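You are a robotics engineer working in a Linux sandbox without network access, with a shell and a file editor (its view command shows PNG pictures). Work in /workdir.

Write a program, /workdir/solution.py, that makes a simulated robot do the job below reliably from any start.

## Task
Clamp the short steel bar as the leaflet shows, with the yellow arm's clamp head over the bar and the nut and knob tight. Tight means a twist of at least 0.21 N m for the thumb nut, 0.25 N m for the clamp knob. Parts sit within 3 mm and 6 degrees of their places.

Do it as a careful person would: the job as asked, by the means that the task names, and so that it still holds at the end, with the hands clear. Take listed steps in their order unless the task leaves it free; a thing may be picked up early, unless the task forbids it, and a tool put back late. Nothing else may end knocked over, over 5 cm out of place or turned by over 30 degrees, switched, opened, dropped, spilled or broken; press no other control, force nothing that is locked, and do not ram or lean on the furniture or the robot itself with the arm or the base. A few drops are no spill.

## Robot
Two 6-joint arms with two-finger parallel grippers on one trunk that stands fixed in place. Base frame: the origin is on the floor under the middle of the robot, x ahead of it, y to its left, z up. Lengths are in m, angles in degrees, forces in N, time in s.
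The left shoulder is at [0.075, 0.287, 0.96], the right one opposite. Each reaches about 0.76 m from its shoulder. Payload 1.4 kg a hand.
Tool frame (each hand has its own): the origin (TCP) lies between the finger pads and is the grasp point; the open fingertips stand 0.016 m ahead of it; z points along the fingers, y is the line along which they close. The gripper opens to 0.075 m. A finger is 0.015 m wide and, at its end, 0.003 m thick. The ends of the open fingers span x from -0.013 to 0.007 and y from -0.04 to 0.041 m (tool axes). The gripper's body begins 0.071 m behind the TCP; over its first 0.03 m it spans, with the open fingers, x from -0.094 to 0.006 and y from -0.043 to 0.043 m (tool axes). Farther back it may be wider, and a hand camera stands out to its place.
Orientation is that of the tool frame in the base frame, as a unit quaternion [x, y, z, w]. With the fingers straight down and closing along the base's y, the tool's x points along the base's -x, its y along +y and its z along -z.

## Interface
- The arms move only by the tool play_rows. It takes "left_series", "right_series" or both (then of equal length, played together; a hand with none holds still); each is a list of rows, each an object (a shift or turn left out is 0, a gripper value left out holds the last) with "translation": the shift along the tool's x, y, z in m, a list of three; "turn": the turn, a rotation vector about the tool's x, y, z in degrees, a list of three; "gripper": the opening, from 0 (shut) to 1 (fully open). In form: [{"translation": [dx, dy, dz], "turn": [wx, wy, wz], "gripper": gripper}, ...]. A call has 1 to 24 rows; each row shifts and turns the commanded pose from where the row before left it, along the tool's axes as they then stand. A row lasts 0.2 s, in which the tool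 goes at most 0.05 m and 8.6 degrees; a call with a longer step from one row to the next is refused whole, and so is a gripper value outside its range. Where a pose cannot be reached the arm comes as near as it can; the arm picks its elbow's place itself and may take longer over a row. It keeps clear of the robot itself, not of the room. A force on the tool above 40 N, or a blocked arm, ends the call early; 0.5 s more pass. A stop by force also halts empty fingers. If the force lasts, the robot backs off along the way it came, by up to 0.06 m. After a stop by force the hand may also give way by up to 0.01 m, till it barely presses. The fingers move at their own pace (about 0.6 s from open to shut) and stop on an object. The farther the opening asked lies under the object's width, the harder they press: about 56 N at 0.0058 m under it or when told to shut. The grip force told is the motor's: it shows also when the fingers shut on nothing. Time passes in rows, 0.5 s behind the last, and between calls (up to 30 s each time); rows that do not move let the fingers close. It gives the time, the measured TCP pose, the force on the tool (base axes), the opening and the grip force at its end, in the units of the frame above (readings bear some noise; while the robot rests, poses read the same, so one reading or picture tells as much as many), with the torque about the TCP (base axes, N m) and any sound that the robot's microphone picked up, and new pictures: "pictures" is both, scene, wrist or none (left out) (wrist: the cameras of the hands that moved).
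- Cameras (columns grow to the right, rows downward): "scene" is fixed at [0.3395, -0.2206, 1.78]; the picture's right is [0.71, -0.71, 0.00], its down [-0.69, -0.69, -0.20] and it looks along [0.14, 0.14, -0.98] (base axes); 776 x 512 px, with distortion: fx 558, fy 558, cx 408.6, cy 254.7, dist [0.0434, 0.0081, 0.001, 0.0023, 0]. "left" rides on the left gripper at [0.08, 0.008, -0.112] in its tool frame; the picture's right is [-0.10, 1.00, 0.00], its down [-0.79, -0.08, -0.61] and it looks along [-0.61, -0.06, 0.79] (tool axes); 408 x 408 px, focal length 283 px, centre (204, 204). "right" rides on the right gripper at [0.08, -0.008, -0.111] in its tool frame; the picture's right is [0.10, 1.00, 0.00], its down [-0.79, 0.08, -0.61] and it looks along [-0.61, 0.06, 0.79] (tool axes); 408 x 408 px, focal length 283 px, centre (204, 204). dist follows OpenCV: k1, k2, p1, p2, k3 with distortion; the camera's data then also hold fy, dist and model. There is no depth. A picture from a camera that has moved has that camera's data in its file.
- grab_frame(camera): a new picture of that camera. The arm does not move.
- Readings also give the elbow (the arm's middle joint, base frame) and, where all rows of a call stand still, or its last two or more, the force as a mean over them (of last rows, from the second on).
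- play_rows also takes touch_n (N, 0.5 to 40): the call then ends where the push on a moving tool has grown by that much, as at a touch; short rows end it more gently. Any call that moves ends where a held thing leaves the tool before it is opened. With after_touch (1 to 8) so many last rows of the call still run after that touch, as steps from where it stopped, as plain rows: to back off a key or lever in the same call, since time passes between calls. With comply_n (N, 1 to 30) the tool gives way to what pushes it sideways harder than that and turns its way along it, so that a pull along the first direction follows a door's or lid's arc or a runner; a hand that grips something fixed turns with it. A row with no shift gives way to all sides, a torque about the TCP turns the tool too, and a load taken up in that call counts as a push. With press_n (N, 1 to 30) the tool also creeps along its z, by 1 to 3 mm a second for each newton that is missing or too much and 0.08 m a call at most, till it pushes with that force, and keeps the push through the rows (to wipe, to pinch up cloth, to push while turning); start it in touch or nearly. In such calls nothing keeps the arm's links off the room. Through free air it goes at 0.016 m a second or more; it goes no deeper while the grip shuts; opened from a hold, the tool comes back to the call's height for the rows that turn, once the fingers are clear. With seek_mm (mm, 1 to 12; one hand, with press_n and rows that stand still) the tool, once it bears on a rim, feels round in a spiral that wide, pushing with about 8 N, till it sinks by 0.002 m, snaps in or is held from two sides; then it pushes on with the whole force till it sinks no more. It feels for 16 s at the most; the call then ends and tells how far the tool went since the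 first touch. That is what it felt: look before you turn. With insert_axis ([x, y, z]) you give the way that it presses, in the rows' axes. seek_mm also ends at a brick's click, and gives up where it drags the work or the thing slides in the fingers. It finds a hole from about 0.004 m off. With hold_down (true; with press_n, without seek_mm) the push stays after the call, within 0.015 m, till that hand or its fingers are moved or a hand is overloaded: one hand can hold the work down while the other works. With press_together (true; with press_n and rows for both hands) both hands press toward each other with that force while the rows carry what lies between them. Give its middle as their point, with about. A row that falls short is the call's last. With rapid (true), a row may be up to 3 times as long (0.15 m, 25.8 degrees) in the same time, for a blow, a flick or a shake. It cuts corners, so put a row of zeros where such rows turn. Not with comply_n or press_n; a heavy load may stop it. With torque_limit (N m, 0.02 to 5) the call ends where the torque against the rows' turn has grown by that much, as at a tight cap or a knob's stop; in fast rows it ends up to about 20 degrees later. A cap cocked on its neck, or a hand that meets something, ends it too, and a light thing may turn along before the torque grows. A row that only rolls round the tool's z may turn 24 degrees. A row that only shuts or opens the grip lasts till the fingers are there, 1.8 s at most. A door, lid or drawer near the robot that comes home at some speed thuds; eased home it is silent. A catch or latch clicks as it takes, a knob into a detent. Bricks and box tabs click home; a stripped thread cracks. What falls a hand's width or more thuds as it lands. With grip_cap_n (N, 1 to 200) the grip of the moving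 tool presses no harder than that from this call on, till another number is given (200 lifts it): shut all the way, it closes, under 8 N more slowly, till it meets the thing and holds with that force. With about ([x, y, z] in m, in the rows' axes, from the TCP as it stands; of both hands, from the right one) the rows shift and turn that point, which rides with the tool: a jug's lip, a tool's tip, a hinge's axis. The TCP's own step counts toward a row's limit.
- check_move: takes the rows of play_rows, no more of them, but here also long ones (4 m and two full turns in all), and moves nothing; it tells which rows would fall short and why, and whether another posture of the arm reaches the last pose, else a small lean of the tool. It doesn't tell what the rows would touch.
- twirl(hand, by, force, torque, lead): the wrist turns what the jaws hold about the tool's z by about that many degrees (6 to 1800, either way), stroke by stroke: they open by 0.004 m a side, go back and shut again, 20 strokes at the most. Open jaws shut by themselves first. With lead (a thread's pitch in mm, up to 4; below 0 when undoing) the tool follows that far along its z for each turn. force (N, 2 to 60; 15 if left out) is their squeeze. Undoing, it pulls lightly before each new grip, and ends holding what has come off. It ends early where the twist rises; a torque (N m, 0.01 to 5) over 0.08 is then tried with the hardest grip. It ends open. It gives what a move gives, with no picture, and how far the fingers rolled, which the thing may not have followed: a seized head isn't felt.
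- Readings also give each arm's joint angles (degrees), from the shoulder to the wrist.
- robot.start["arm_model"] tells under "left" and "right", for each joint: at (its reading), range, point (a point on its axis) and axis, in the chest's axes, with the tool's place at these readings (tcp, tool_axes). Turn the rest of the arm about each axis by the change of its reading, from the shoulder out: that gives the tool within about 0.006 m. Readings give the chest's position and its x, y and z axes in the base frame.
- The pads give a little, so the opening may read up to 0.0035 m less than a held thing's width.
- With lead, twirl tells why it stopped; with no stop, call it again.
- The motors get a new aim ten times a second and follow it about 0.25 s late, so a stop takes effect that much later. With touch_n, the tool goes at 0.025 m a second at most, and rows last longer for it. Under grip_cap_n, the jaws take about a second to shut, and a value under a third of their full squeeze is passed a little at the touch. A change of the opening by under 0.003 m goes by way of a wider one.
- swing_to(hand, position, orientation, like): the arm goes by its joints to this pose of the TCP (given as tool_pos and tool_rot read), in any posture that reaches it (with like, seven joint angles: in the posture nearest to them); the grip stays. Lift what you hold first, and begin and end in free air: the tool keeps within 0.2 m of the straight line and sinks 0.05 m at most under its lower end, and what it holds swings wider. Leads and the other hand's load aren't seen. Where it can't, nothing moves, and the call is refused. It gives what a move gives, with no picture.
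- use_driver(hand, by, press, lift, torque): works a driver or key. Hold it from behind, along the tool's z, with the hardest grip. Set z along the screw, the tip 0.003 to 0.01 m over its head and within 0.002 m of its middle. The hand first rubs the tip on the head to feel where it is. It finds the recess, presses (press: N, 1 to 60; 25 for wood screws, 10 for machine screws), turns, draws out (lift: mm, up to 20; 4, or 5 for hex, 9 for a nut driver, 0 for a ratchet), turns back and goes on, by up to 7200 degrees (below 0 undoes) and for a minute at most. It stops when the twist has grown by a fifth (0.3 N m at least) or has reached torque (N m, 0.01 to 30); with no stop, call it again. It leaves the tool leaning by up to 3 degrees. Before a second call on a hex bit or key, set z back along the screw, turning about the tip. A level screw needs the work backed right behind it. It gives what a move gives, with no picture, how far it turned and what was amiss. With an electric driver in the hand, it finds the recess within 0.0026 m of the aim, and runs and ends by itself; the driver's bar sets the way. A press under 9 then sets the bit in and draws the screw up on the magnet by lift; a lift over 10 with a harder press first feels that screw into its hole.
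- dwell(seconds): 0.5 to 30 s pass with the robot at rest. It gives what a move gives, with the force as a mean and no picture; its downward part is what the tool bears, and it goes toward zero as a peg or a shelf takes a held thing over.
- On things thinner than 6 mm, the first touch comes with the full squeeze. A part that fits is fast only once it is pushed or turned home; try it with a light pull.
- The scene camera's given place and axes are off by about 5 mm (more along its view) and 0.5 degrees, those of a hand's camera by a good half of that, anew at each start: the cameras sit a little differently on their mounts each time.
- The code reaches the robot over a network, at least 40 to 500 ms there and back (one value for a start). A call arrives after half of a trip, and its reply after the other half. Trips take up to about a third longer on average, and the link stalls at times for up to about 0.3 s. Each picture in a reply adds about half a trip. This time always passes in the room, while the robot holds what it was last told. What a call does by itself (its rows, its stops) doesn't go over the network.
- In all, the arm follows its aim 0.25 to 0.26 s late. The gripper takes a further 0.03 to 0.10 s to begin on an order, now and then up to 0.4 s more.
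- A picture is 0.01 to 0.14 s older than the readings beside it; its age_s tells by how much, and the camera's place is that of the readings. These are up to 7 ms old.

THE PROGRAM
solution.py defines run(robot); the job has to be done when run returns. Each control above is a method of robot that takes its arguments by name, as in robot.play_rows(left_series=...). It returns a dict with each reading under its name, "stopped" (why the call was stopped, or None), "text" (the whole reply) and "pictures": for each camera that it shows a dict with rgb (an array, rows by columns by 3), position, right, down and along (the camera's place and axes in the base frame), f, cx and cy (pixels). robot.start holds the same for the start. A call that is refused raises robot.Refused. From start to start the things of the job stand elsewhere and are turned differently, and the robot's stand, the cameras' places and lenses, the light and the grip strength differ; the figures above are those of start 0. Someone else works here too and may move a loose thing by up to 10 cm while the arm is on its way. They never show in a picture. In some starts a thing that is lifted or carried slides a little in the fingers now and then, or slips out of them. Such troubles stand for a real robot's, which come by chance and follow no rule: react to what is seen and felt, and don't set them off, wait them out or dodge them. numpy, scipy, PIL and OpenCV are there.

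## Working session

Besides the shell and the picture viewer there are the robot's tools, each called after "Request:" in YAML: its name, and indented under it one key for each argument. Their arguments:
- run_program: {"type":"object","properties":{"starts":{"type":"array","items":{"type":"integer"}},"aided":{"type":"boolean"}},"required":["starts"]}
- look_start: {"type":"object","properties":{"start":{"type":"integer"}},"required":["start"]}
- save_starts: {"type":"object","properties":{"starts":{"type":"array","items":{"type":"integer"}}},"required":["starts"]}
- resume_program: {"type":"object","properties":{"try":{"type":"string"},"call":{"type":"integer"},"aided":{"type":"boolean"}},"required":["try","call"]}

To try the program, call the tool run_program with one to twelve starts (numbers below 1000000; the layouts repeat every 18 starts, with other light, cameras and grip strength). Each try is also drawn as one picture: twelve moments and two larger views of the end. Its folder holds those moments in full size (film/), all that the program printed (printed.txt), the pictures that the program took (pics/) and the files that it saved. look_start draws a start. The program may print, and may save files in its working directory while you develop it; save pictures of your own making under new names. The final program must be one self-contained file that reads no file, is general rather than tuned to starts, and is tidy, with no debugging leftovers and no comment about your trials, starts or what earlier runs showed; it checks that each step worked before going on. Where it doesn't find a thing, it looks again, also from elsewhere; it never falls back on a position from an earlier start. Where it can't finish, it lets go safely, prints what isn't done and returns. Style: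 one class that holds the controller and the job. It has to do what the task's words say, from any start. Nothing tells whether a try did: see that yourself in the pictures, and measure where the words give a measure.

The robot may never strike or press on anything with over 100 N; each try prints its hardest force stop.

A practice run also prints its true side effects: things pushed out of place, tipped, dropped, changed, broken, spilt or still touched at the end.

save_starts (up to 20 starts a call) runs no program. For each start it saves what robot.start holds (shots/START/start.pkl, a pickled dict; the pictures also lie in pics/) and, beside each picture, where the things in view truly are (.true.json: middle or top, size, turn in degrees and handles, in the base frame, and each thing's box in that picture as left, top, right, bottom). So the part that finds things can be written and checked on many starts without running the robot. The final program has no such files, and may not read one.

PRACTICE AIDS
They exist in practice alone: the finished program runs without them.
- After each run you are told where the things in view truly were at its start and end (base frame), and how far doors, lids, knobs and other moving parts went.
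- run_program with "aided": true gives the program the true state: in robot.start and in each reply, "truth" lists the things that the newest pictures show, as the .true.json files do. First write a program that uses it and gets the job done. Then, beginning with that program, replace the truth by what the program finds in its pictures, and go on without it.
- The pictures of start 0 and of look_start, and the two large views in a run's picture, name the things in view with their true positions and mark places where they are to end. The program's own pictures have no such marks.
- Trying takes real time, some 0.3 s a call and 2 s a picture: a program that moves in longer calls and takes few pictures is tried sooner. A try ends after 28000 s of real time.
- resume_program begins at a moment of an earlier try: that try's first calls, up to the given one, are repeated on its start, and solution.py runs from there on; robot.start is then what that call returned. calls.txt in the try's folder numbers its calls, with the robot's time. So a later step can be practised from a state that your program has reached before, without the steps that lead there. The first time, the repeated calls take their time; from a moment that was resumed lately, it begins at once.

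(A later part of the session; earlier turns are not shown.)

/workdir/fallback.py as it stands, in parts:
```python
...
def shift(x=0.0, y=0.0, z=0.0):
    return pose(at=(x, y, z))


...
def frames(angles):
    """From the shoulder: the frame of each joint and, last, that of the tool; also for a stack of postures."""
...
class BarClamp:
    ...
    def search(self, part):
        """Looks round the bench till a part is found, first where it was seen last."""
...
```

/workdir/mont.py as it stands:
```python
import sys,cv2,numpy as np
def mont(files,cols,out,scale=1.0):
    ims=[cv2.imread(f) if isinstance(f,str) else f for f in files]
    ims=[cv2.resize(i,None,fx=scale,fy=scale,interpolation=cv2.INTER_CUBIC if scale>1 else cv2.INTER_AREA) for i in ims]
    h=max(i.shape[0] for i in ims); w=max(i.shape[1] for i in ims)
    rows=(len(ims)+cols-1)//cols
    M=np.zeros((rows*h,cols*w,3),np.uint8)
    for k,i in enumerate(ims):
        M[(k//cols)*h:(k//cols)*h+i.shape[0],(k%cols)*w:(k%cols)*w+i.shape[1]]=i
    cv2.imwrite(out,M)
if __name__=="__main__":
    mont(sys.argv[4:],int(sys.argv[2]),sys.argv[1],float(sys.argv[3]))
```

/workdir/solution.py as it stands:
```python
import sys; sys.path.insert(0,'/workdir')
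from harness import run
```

```bash
cd /workdir; cat o; ls runs/051_start587; grep -n "end stop" runs/051_start587/out.txt | cut -c1-220 | head -30; python3 - <<'E'
import glob,re,numpy as np
# moves by someone else, from the aided logs: jumps of the true place of a part between two sightings with no grip between
for f in sorted(glob.glob('runs/*/out.txt')):
    last={}
    for l in open(f):
        m=re.search(r'= ([a-z ]+) <.*true \[([-\d. ]+)\]',l)
        if re.search(r'load |>rake |>pick ',l) and not l.strip().startswith('>pick'): last={}
        if m and m[1]!='vee block':
            p=np.array(m[2].split(),float)
            if m[1] in last and np.linalg.norm(p-last[m[1]])>15: print(f,m[1],last[m[1]],p,np.linalg.norm(p-last[m[1]]).round())
            last[m[1]]=p
E
```

```text
#!/bin/bash
# o [pattern] : latest run's log from the first line that matches
d=${D:-$(ls -d /workdir/runs/* | tail -1)}; echo $d
awk -v p="${1:-.}" 'f||$0~p{f=1;print}' $d/out.txt | cut -c1-${W:-220} | head -${2:-80}
calls.txt
ck
dbg
film
film.png
out.txt
pics
printed.txt
replies.txt
solution.py
7:   = end stop <-361.9 -58.6 0.0 y21 t0> up0 sh0.80 cov0.95 ev8 true [-360.5  -57.9   13. ] y21 t0 err [-1.4 -0.7  0.1]
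116:>install end stop <0.0 -94.0 12.0 y0 t0> fn 0 @57
117: >search end stop @57
118: >plan end stop <0.0 -94.0 12.0 y0 t0> 0 22 @57
120: >pick end stop move(left lean25 w64 cost8.3 to<-135.0 -75.0 12.1 y-90 t0> relay) @57
124:    = end stop <-363.7 -60.3 0.0 y21 t0> up0 sh0.71 cov0.98 ev85 true [-360.5  -57.9   13. ] y21 t0 err [-3.2 -2.5  0.1]
127:    = end stop <-363.3 -61.2 0.0 y21 t0> up0 sh0.63 cov0.98 ev68 true [-360.5  -57.9   13. ] y21 t0 err [-2.8 -3.3  0.1]
130:    = end stop <-363.3 -60.9 0.0 y21 t0> up0 sh0.65 cov0.97 ev66 true [-360.5  -57.9   13. ] y21 t0 err [-2.8 -3.   0.1]
151:   = end stop <-133.2 -75.7 11.9 y-90 t2> up2 sh0.82 cov0.97 ev108 true [-132.8  -74.8   25. ] y-90 t0 err [-0.9 -0.8 -0.1]
152: >search end stop @80
153: >plan end stop <0.0 -94.0 12.0 y0 t0> 0 22 @80
155: >pick end stop move(right lean5 w28 cost0.9 to<0.0 -94.0 12.0 y180 t0> direct) @80
159:    = end stop <-134.2 -75.6 11.9 y-90 t0> up0 sh0.82 cov0.97 ev107 true [-132.8  -74.8   25. ] y-90 t0 err [-1.4 -0.8 -0.1]
162:    = end stop <-135.2 -75.8 11.0 y-90 t1> up1 sh0.80 cov0.97 ev97 true [-132.8  -74.8   25. ] y-90 t0 err [-2.2 -0.9 -1. ]
165:    = end stop <-135.0 -75.9 11.1 y-90 t1> up1 sh0.70 cov0.98 ev76 true [-132.8  -74.8   25. ] y-90 t0 err [-2.1 -0.9 -0.9]
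208: >confirm right end stop <0.0 -94.0 12.0 y180 t0> @153
runs/033_start3/out.txt thumb nut [159.2 -84.    8. ] [ 200.2 -106.7    7. ] 47.0
runs/033_start4/out.txt end stop [-395.2   88.5   13. ] [-374.    63.1   13. ] 33.0
runs/033_start4/out.txt clamp knob [123.9 125.3  14. ] [130.9  77.2  14. ] 49.0
runs/035_start13/out.txt clamp knob [119.6 122.4  14. ] [143.7  77.2  14. ] 51.0
runs/035_start4/out.txt clamp knob [124.6 123.2  14. ] [150.   79.3  14. ] 51.0
runs/036_start4/out.txt clamp knob [123.9 123.9  14. ] [149.3  77.2  14. ] 53.0
runs/037_start1/out.txt clamp knob [131.6 111.8  14. ] [123.1  92.   14. ] 22.0
runs/037_start13/out.txt clamp knob [119.6 122.4  14. ] [110.4 101.9  14. ] 22.0
runs/037_start19/out.txt clamp knob [131.6 111.8  14. ] [122.4  91.3  14. ] 22.0
runs/037_start4/out.txt clamp knob [124.6 123.2  14. ] [112.5  72.9  14. ] 52.0
runs/039_start1/out.txt clamp knob [131.6 111.8  14. ] [122.4  91.3  14. ] 22.0
runs/039_start4/out.txt clamp knob [124.6 123.2  14. ] [112.5  71.5  14. ] 53.0
runs/042_start300/out.txt end stop [-394.5  -74.8   13. ] [-415.7  -45.1   13. ] 36.0
runs/043_start305/out.txt thumb nut [379.1 -56.5  13. ] [369.9 -68.5  13. ] 15.0
runs/043_start305/out.txt thumb nut [360.7 -76.2  13. ] [349.4 -87.6  13. ] 16.0
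runs/043_start305/out.txt thumb nut [349.4 -87.6  13. ] [336.  -96.8  13. ] 16.0
runs/043_start305/out.txt thumb nut [336.  -96.8  13. ] [ 332.4 -113.    13. ] 17.0
runs/043_start305/out.txt thumb nut [ 332.4 -113.    13. ] [ 316.9 -115.8   13. ] 16.0
runs/043_start305/out.txt thumb nut [ 316.9 -115.8   13. ] [ 270.2 -156.9   13. ] 62.0
runs/043_start306/out.txt index pin [145.1  -4.8  57. ] [167.  118.9  11. ] 134.0
runs/043_start306/out.txt index pin [167.  118.9  11. ] [145.8  94.9  11. ] 32.0
runs/043_start306/out.txt index pin [145.8  94.9  11. ] [126.   70.8  11. ] 31.0
runs/043_start306/out.txt index pin [126.   70.8  11. ] [123.9  47.5  11. ] 23.0
runs/043_start310/out.txt clamp knob [123.9 122.4  14. ] [112.5  68.7  14. ] 55.0
runs/043_start310/out.txt clamp knob [112.5  68.7  14. ] [138.   68.7  14. ] 26.0
runs/044_start312/out.txt ram [215.8   0.8  36. ] [194.6  89.9   7. ] 96.0
runs/044_start312/out.txt ram [194.6  89.9   7. ] [144.4  60.9   7. ] 58.0
runs/044_start313/out.txt steel bar [-243.8   10.7   20. ] [-308.2   19.9   13. ] 65.0
runs/044_start313/out.txt ram [215.8   0.8  36. ] [187.5   2.2  39. ] 28.0
runs/044_start314/out.txt steel bar [-244.6   10.    20. ] [-287.    -1.3   15. ] 44.0
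runs/044_start315/out.txt steel bar [-244.   10.   20.] [-444.   71.   13.] 209.0
runs/044_start315/out.txt index pin [155.   0.  27.] [155.   7.  47.] 21.0
runs/044_start315/out.txt ram [215.   0.  36.] [235.  67.   7.] 76.0
runs/044_start316/out.txt steel bar [-244.   10.   20.] [-213.    9.   13.] 32.0
runs/044_start316/out.txt steel bar [-213.    9.   13.] [-213.  -35.   12.] 44.0
runs/044_start316/out.txt steel bar [-211.  -45.   13.] [-217.  -92.   12.] 47.0
runs/044_start316/out.txt ram [215.   0.  36.] [214.  43.  24.] 45.0
runs/044_start317/out.txt steel bar [-243.8   10.7   20. ] [-356.3   27.    13. ] 114.0
runs/044_start318/out.txt steel bar [-244.6   10.    20. ] [-209.2    1.5   13. ] 37.0
runs/044_start318/out.txt ram [2.151e+02 1.000e-01 3.600e+01] [122.4 121.    7. ] 155.0
runs/044_start319/out.txt ram [215.8   0.8  36. ] [227.1  12.1  57. ] 26.0
runs/044_start319/out.txt ram [227.1  12.1  57. ] [174.1 116.1   7. ] 127.0
runs/044_start320/out.txt ram [215.   1.  36.] [230.  14.  56.] 28.0
runs/044_start320/out.txt ram [230.  14.  56.] [178. 144.   7.] 148.0
runs/044_start320/out.txt ram [178. 144.   7.] [177.  84.   7.] 60.0
runs/044_start321/out.txt ram [215.8   0.8  36. ] [216.5  14.3  59. ] 27.0
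runs/044_start321/out.txt ram [216.5  14.3  59. ] [186.8  -4.1  39. ] 40.0
runs/045_start427/out.txt clamp knob [119.6 122.4  14. ] [111.8  99.1  14. ] 25.0
runs/045_start431/out.txt clamp knob [191.7  87.1  14. ] [183.2  67.3  14. ] 22.0
runs/047_start451/out.txt clamp knob [132.3 111.1  14. ] [122.4  91.3  14. ] 22.0
runs/047_start454/out.txt clamp knob [123.9 122.4  14. ] [112.5  68.7  14. ] 55.0
runs/047_start463/out.txt clamp knob [119.6 122.4  14. ] [110.4 101.9  14. ] 22.0
runs/047_start481/out.txt clamp knob [119.6 122.4  14. ] [135.9  70.8  14. ] 54.0
runs/048_start505/out.txt clamp knob [131.6 111.8  14. ] [123.1  93.5  14. ] 20.0
runs/048_start505/out.txt clamp knob [122.4  92.7  14. ] [114.7  72.2  14. ] 22.0
runs/048_start508/out.txt clamp knob [123.9 122.4  14. ] [111.1  74.4  14. ] 50.0
runs/048_start508/out.txt steel bar [-243.8   10.7   20. ] [-228.3    9.3   19. ] 16.0
runs/048_start517/out.txt clamp knob [119.6 122.4  14. ] [116.8  68.7  14. ] 54.0
runs/048_start517/out.txt end stop [-310.3   75.8   13. ] [-337.9   53.9   14. ] 35.0
runs/048_start521/out.txt clamp knob [191.7  87.1  14. ] [183.2  67.3  14. ] 22.0
runs/048_start523/out.txt clamp knob [131.6 111.8  14. ] [109.   58.1  14. ] 58.0
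runs/048_start526/out.txt clamp knob [124.6 123.2  14. ] [111.1  68.7  14. ] 56.0
runs/048_start535/out.txt clamp knob [119.6 122.4  14. ] [109.7  67.3  14. ] 56.0
runs/048_start539/out.txt clamp knob [191.7  87.1  14. ] [147.2  60.9  14. ] 52.0
```

```bash
cd /workdir; ./build; cmp solution.py fallback.py && cmp solution.py runs/050_start594/solution.py && echo "identical to the tried version"; python3 lint.py; python3 - <<'E'
import cv2,glob
from mont import mont
ims=[]
for d in sorted(glob.glob('runs/050_*')):
    im=cv2.imread(sorted(glob.glob(d+'/film/*.png'))[-1]); cv2.putText(im,d[-3:],(20,30),0,1,(255,255,255),2); ims.append(im)
mont(ims,3,'v/a.png',0.9)
E
grep -nE "open\(|pickle|np\.load|imread|imwrite|truth|/workdir" solution.py; head -30 solution.py
```

```text
identical to the tried version
def run
no docstring: ['shift', 'twisted', 'twist_between', 'wrapped', 'box', 'project', 'rays_through', 'within', 'sample', 'run', 'merit', '__init__', 'new_hand', 'part', 'other', 'told_tool', 'shoulder', 'mount', 'camera', 'over_holder', 'best_grasp', 'slide', 'jaws', 'observe', 'bring', 'height', 'set_down', 'fit_in', 'votes']
[]
"""Builds the bar clamp as its leaflet shows.

The hand cameras find the fixture and the loose parts by fitting their shapes to the pictures.  Each
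fit also corrects a model of the arms' errors, so that the parts can be guided into their fits by sight.

Lengths are in mm and angles in degrees.  A pose is a 4 x 4 matrix; a twist is a small turn followed
by a small shift, six numbers in the axes of the pose that it changes.
"""
from contextlib import suppress
from functools import partial
from itertools import takewhile
from types import SimpleNamespace as Record

import cv2
import numpy as np
from numpy.linalg import inv, norm
from scipy.spatial import ConvexHull
from scipy.spatial.transform import Rotation

X, Y, Z = np.eye(3)


# ---------------------------------------------------------------- poses

def pose(turn=(0, 0, 0), at=(0, 0, 0)):
    """A pose from a rotation (matrix or vector) and a place."""
    T = np.eye(4)
    T[:3, :3] = turn if np.ndim(turn) == 2 else cv2.Rodrigues(np.radians(np.array(turn, float)))[0]
    T[:3, 3] = at
    return T
```

View /workdir/v/a.png

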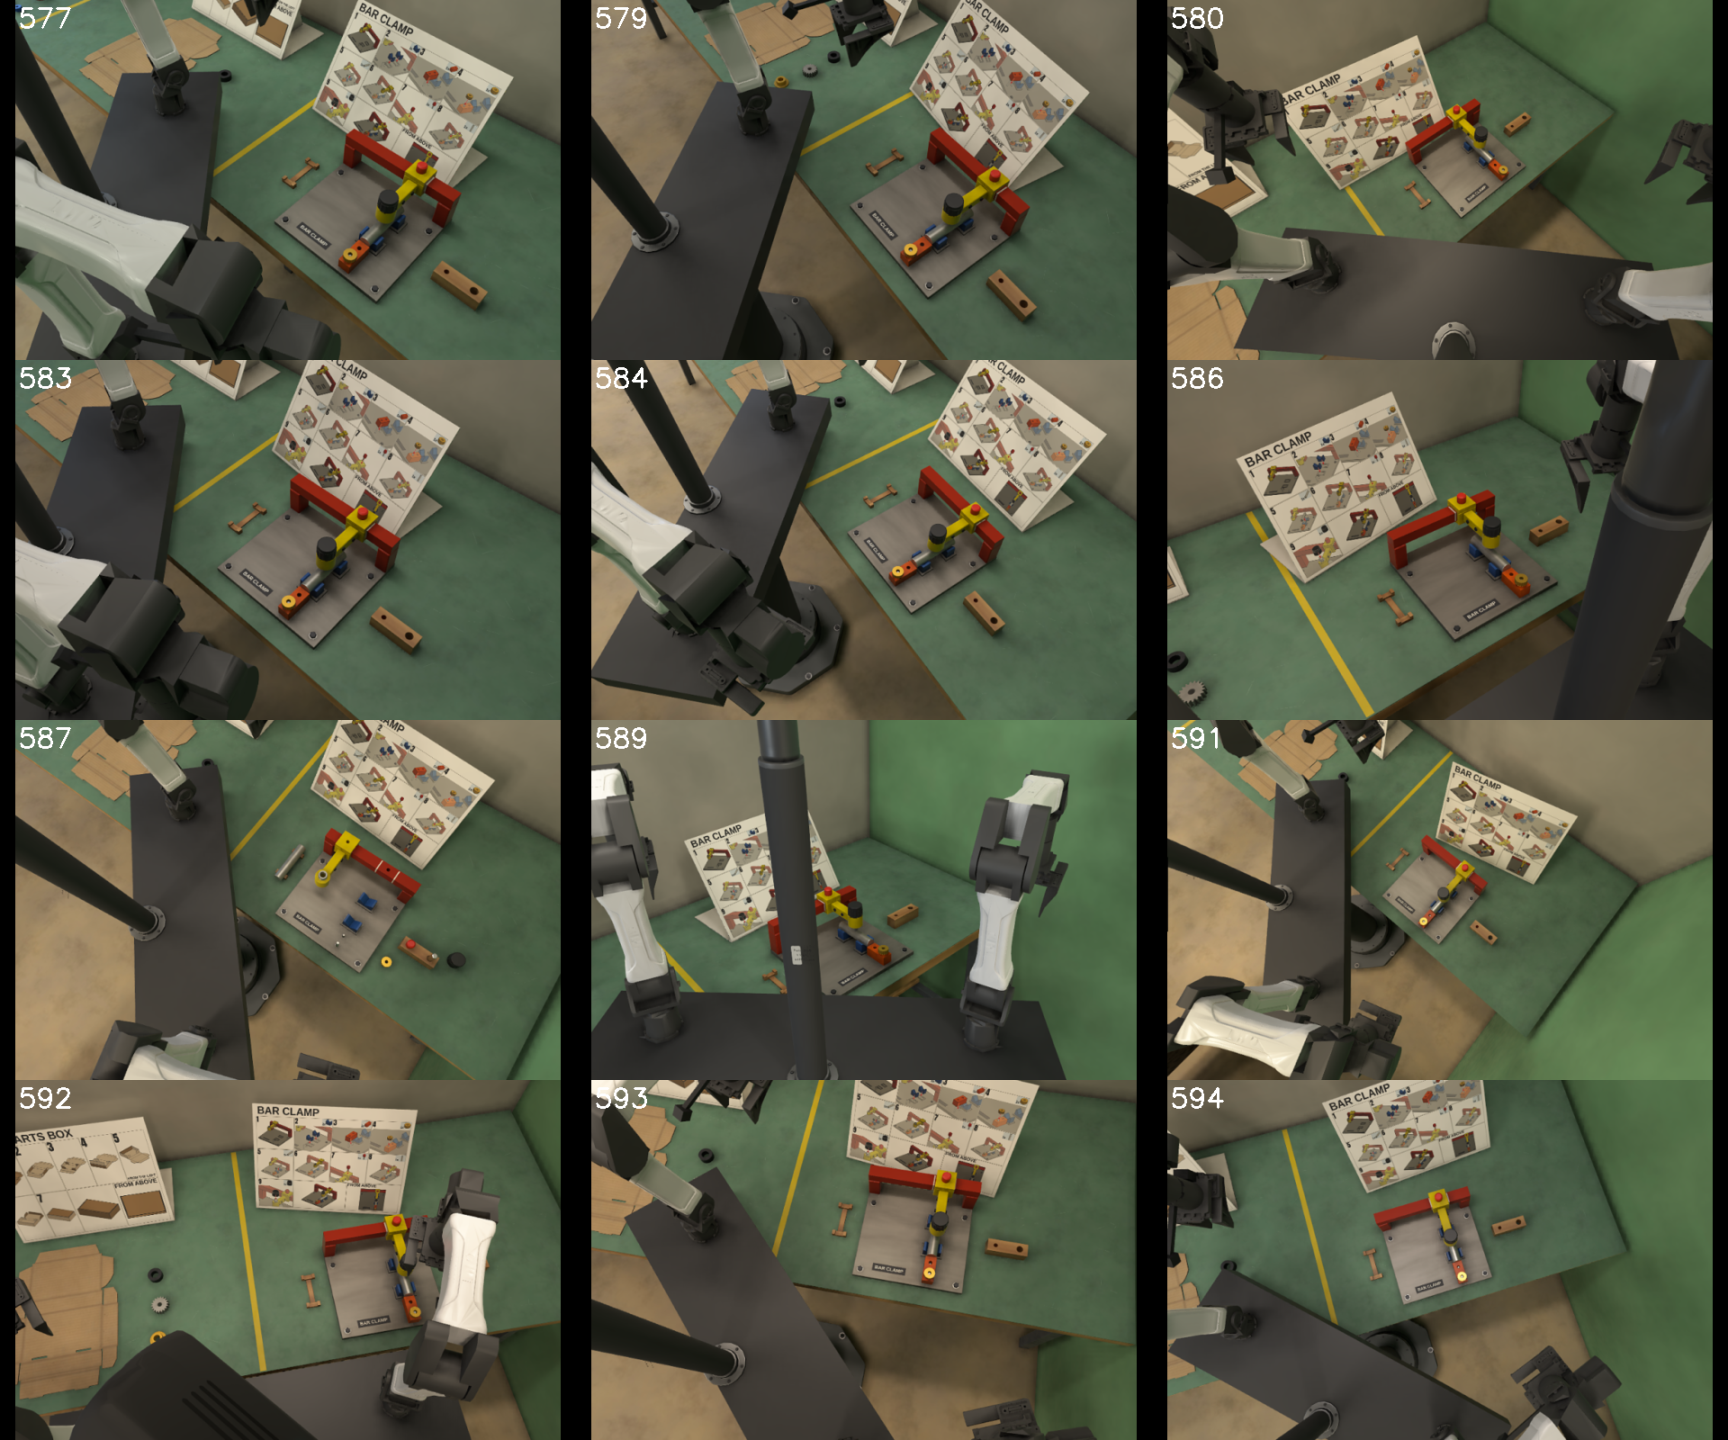

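```bash
cd /workdir; python3 - <<'E'
import solution as S, numpy as np
T=S.shift(75,-287,960)@S.frames(np.array([-25,-5,85,93,0,0.]))[-1]
print('parked right TCP, base frame:',T[:3,3].round(), ' knob top z =',740+106.3+27.3)
E
```

```text
parked right TCP, base frame: [ 284. -385. 1023.]  knob top z = 873.5999999999999
```

View /workdir/runs/050_start592/film.png

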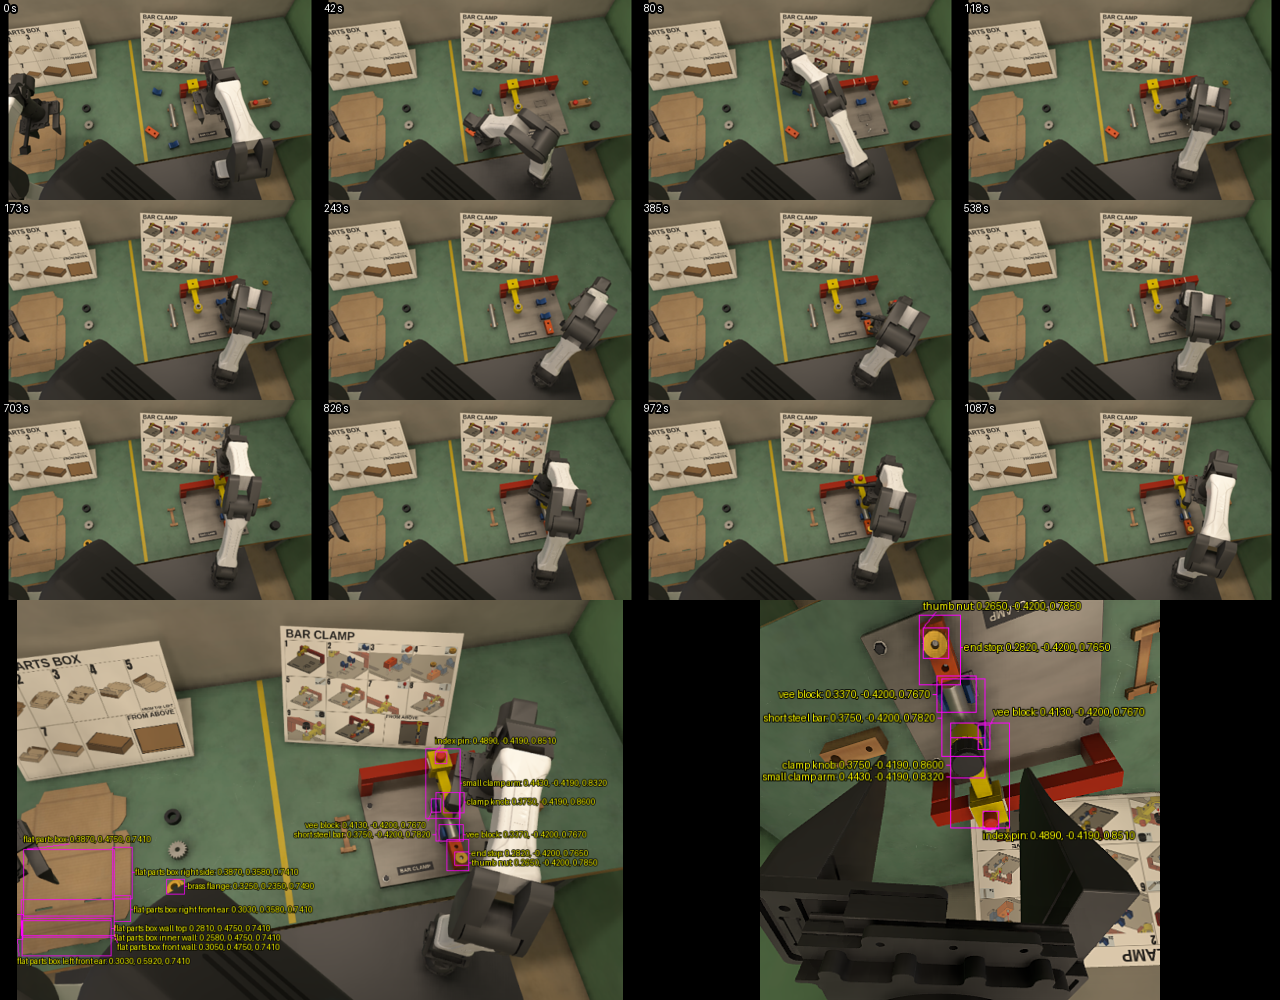

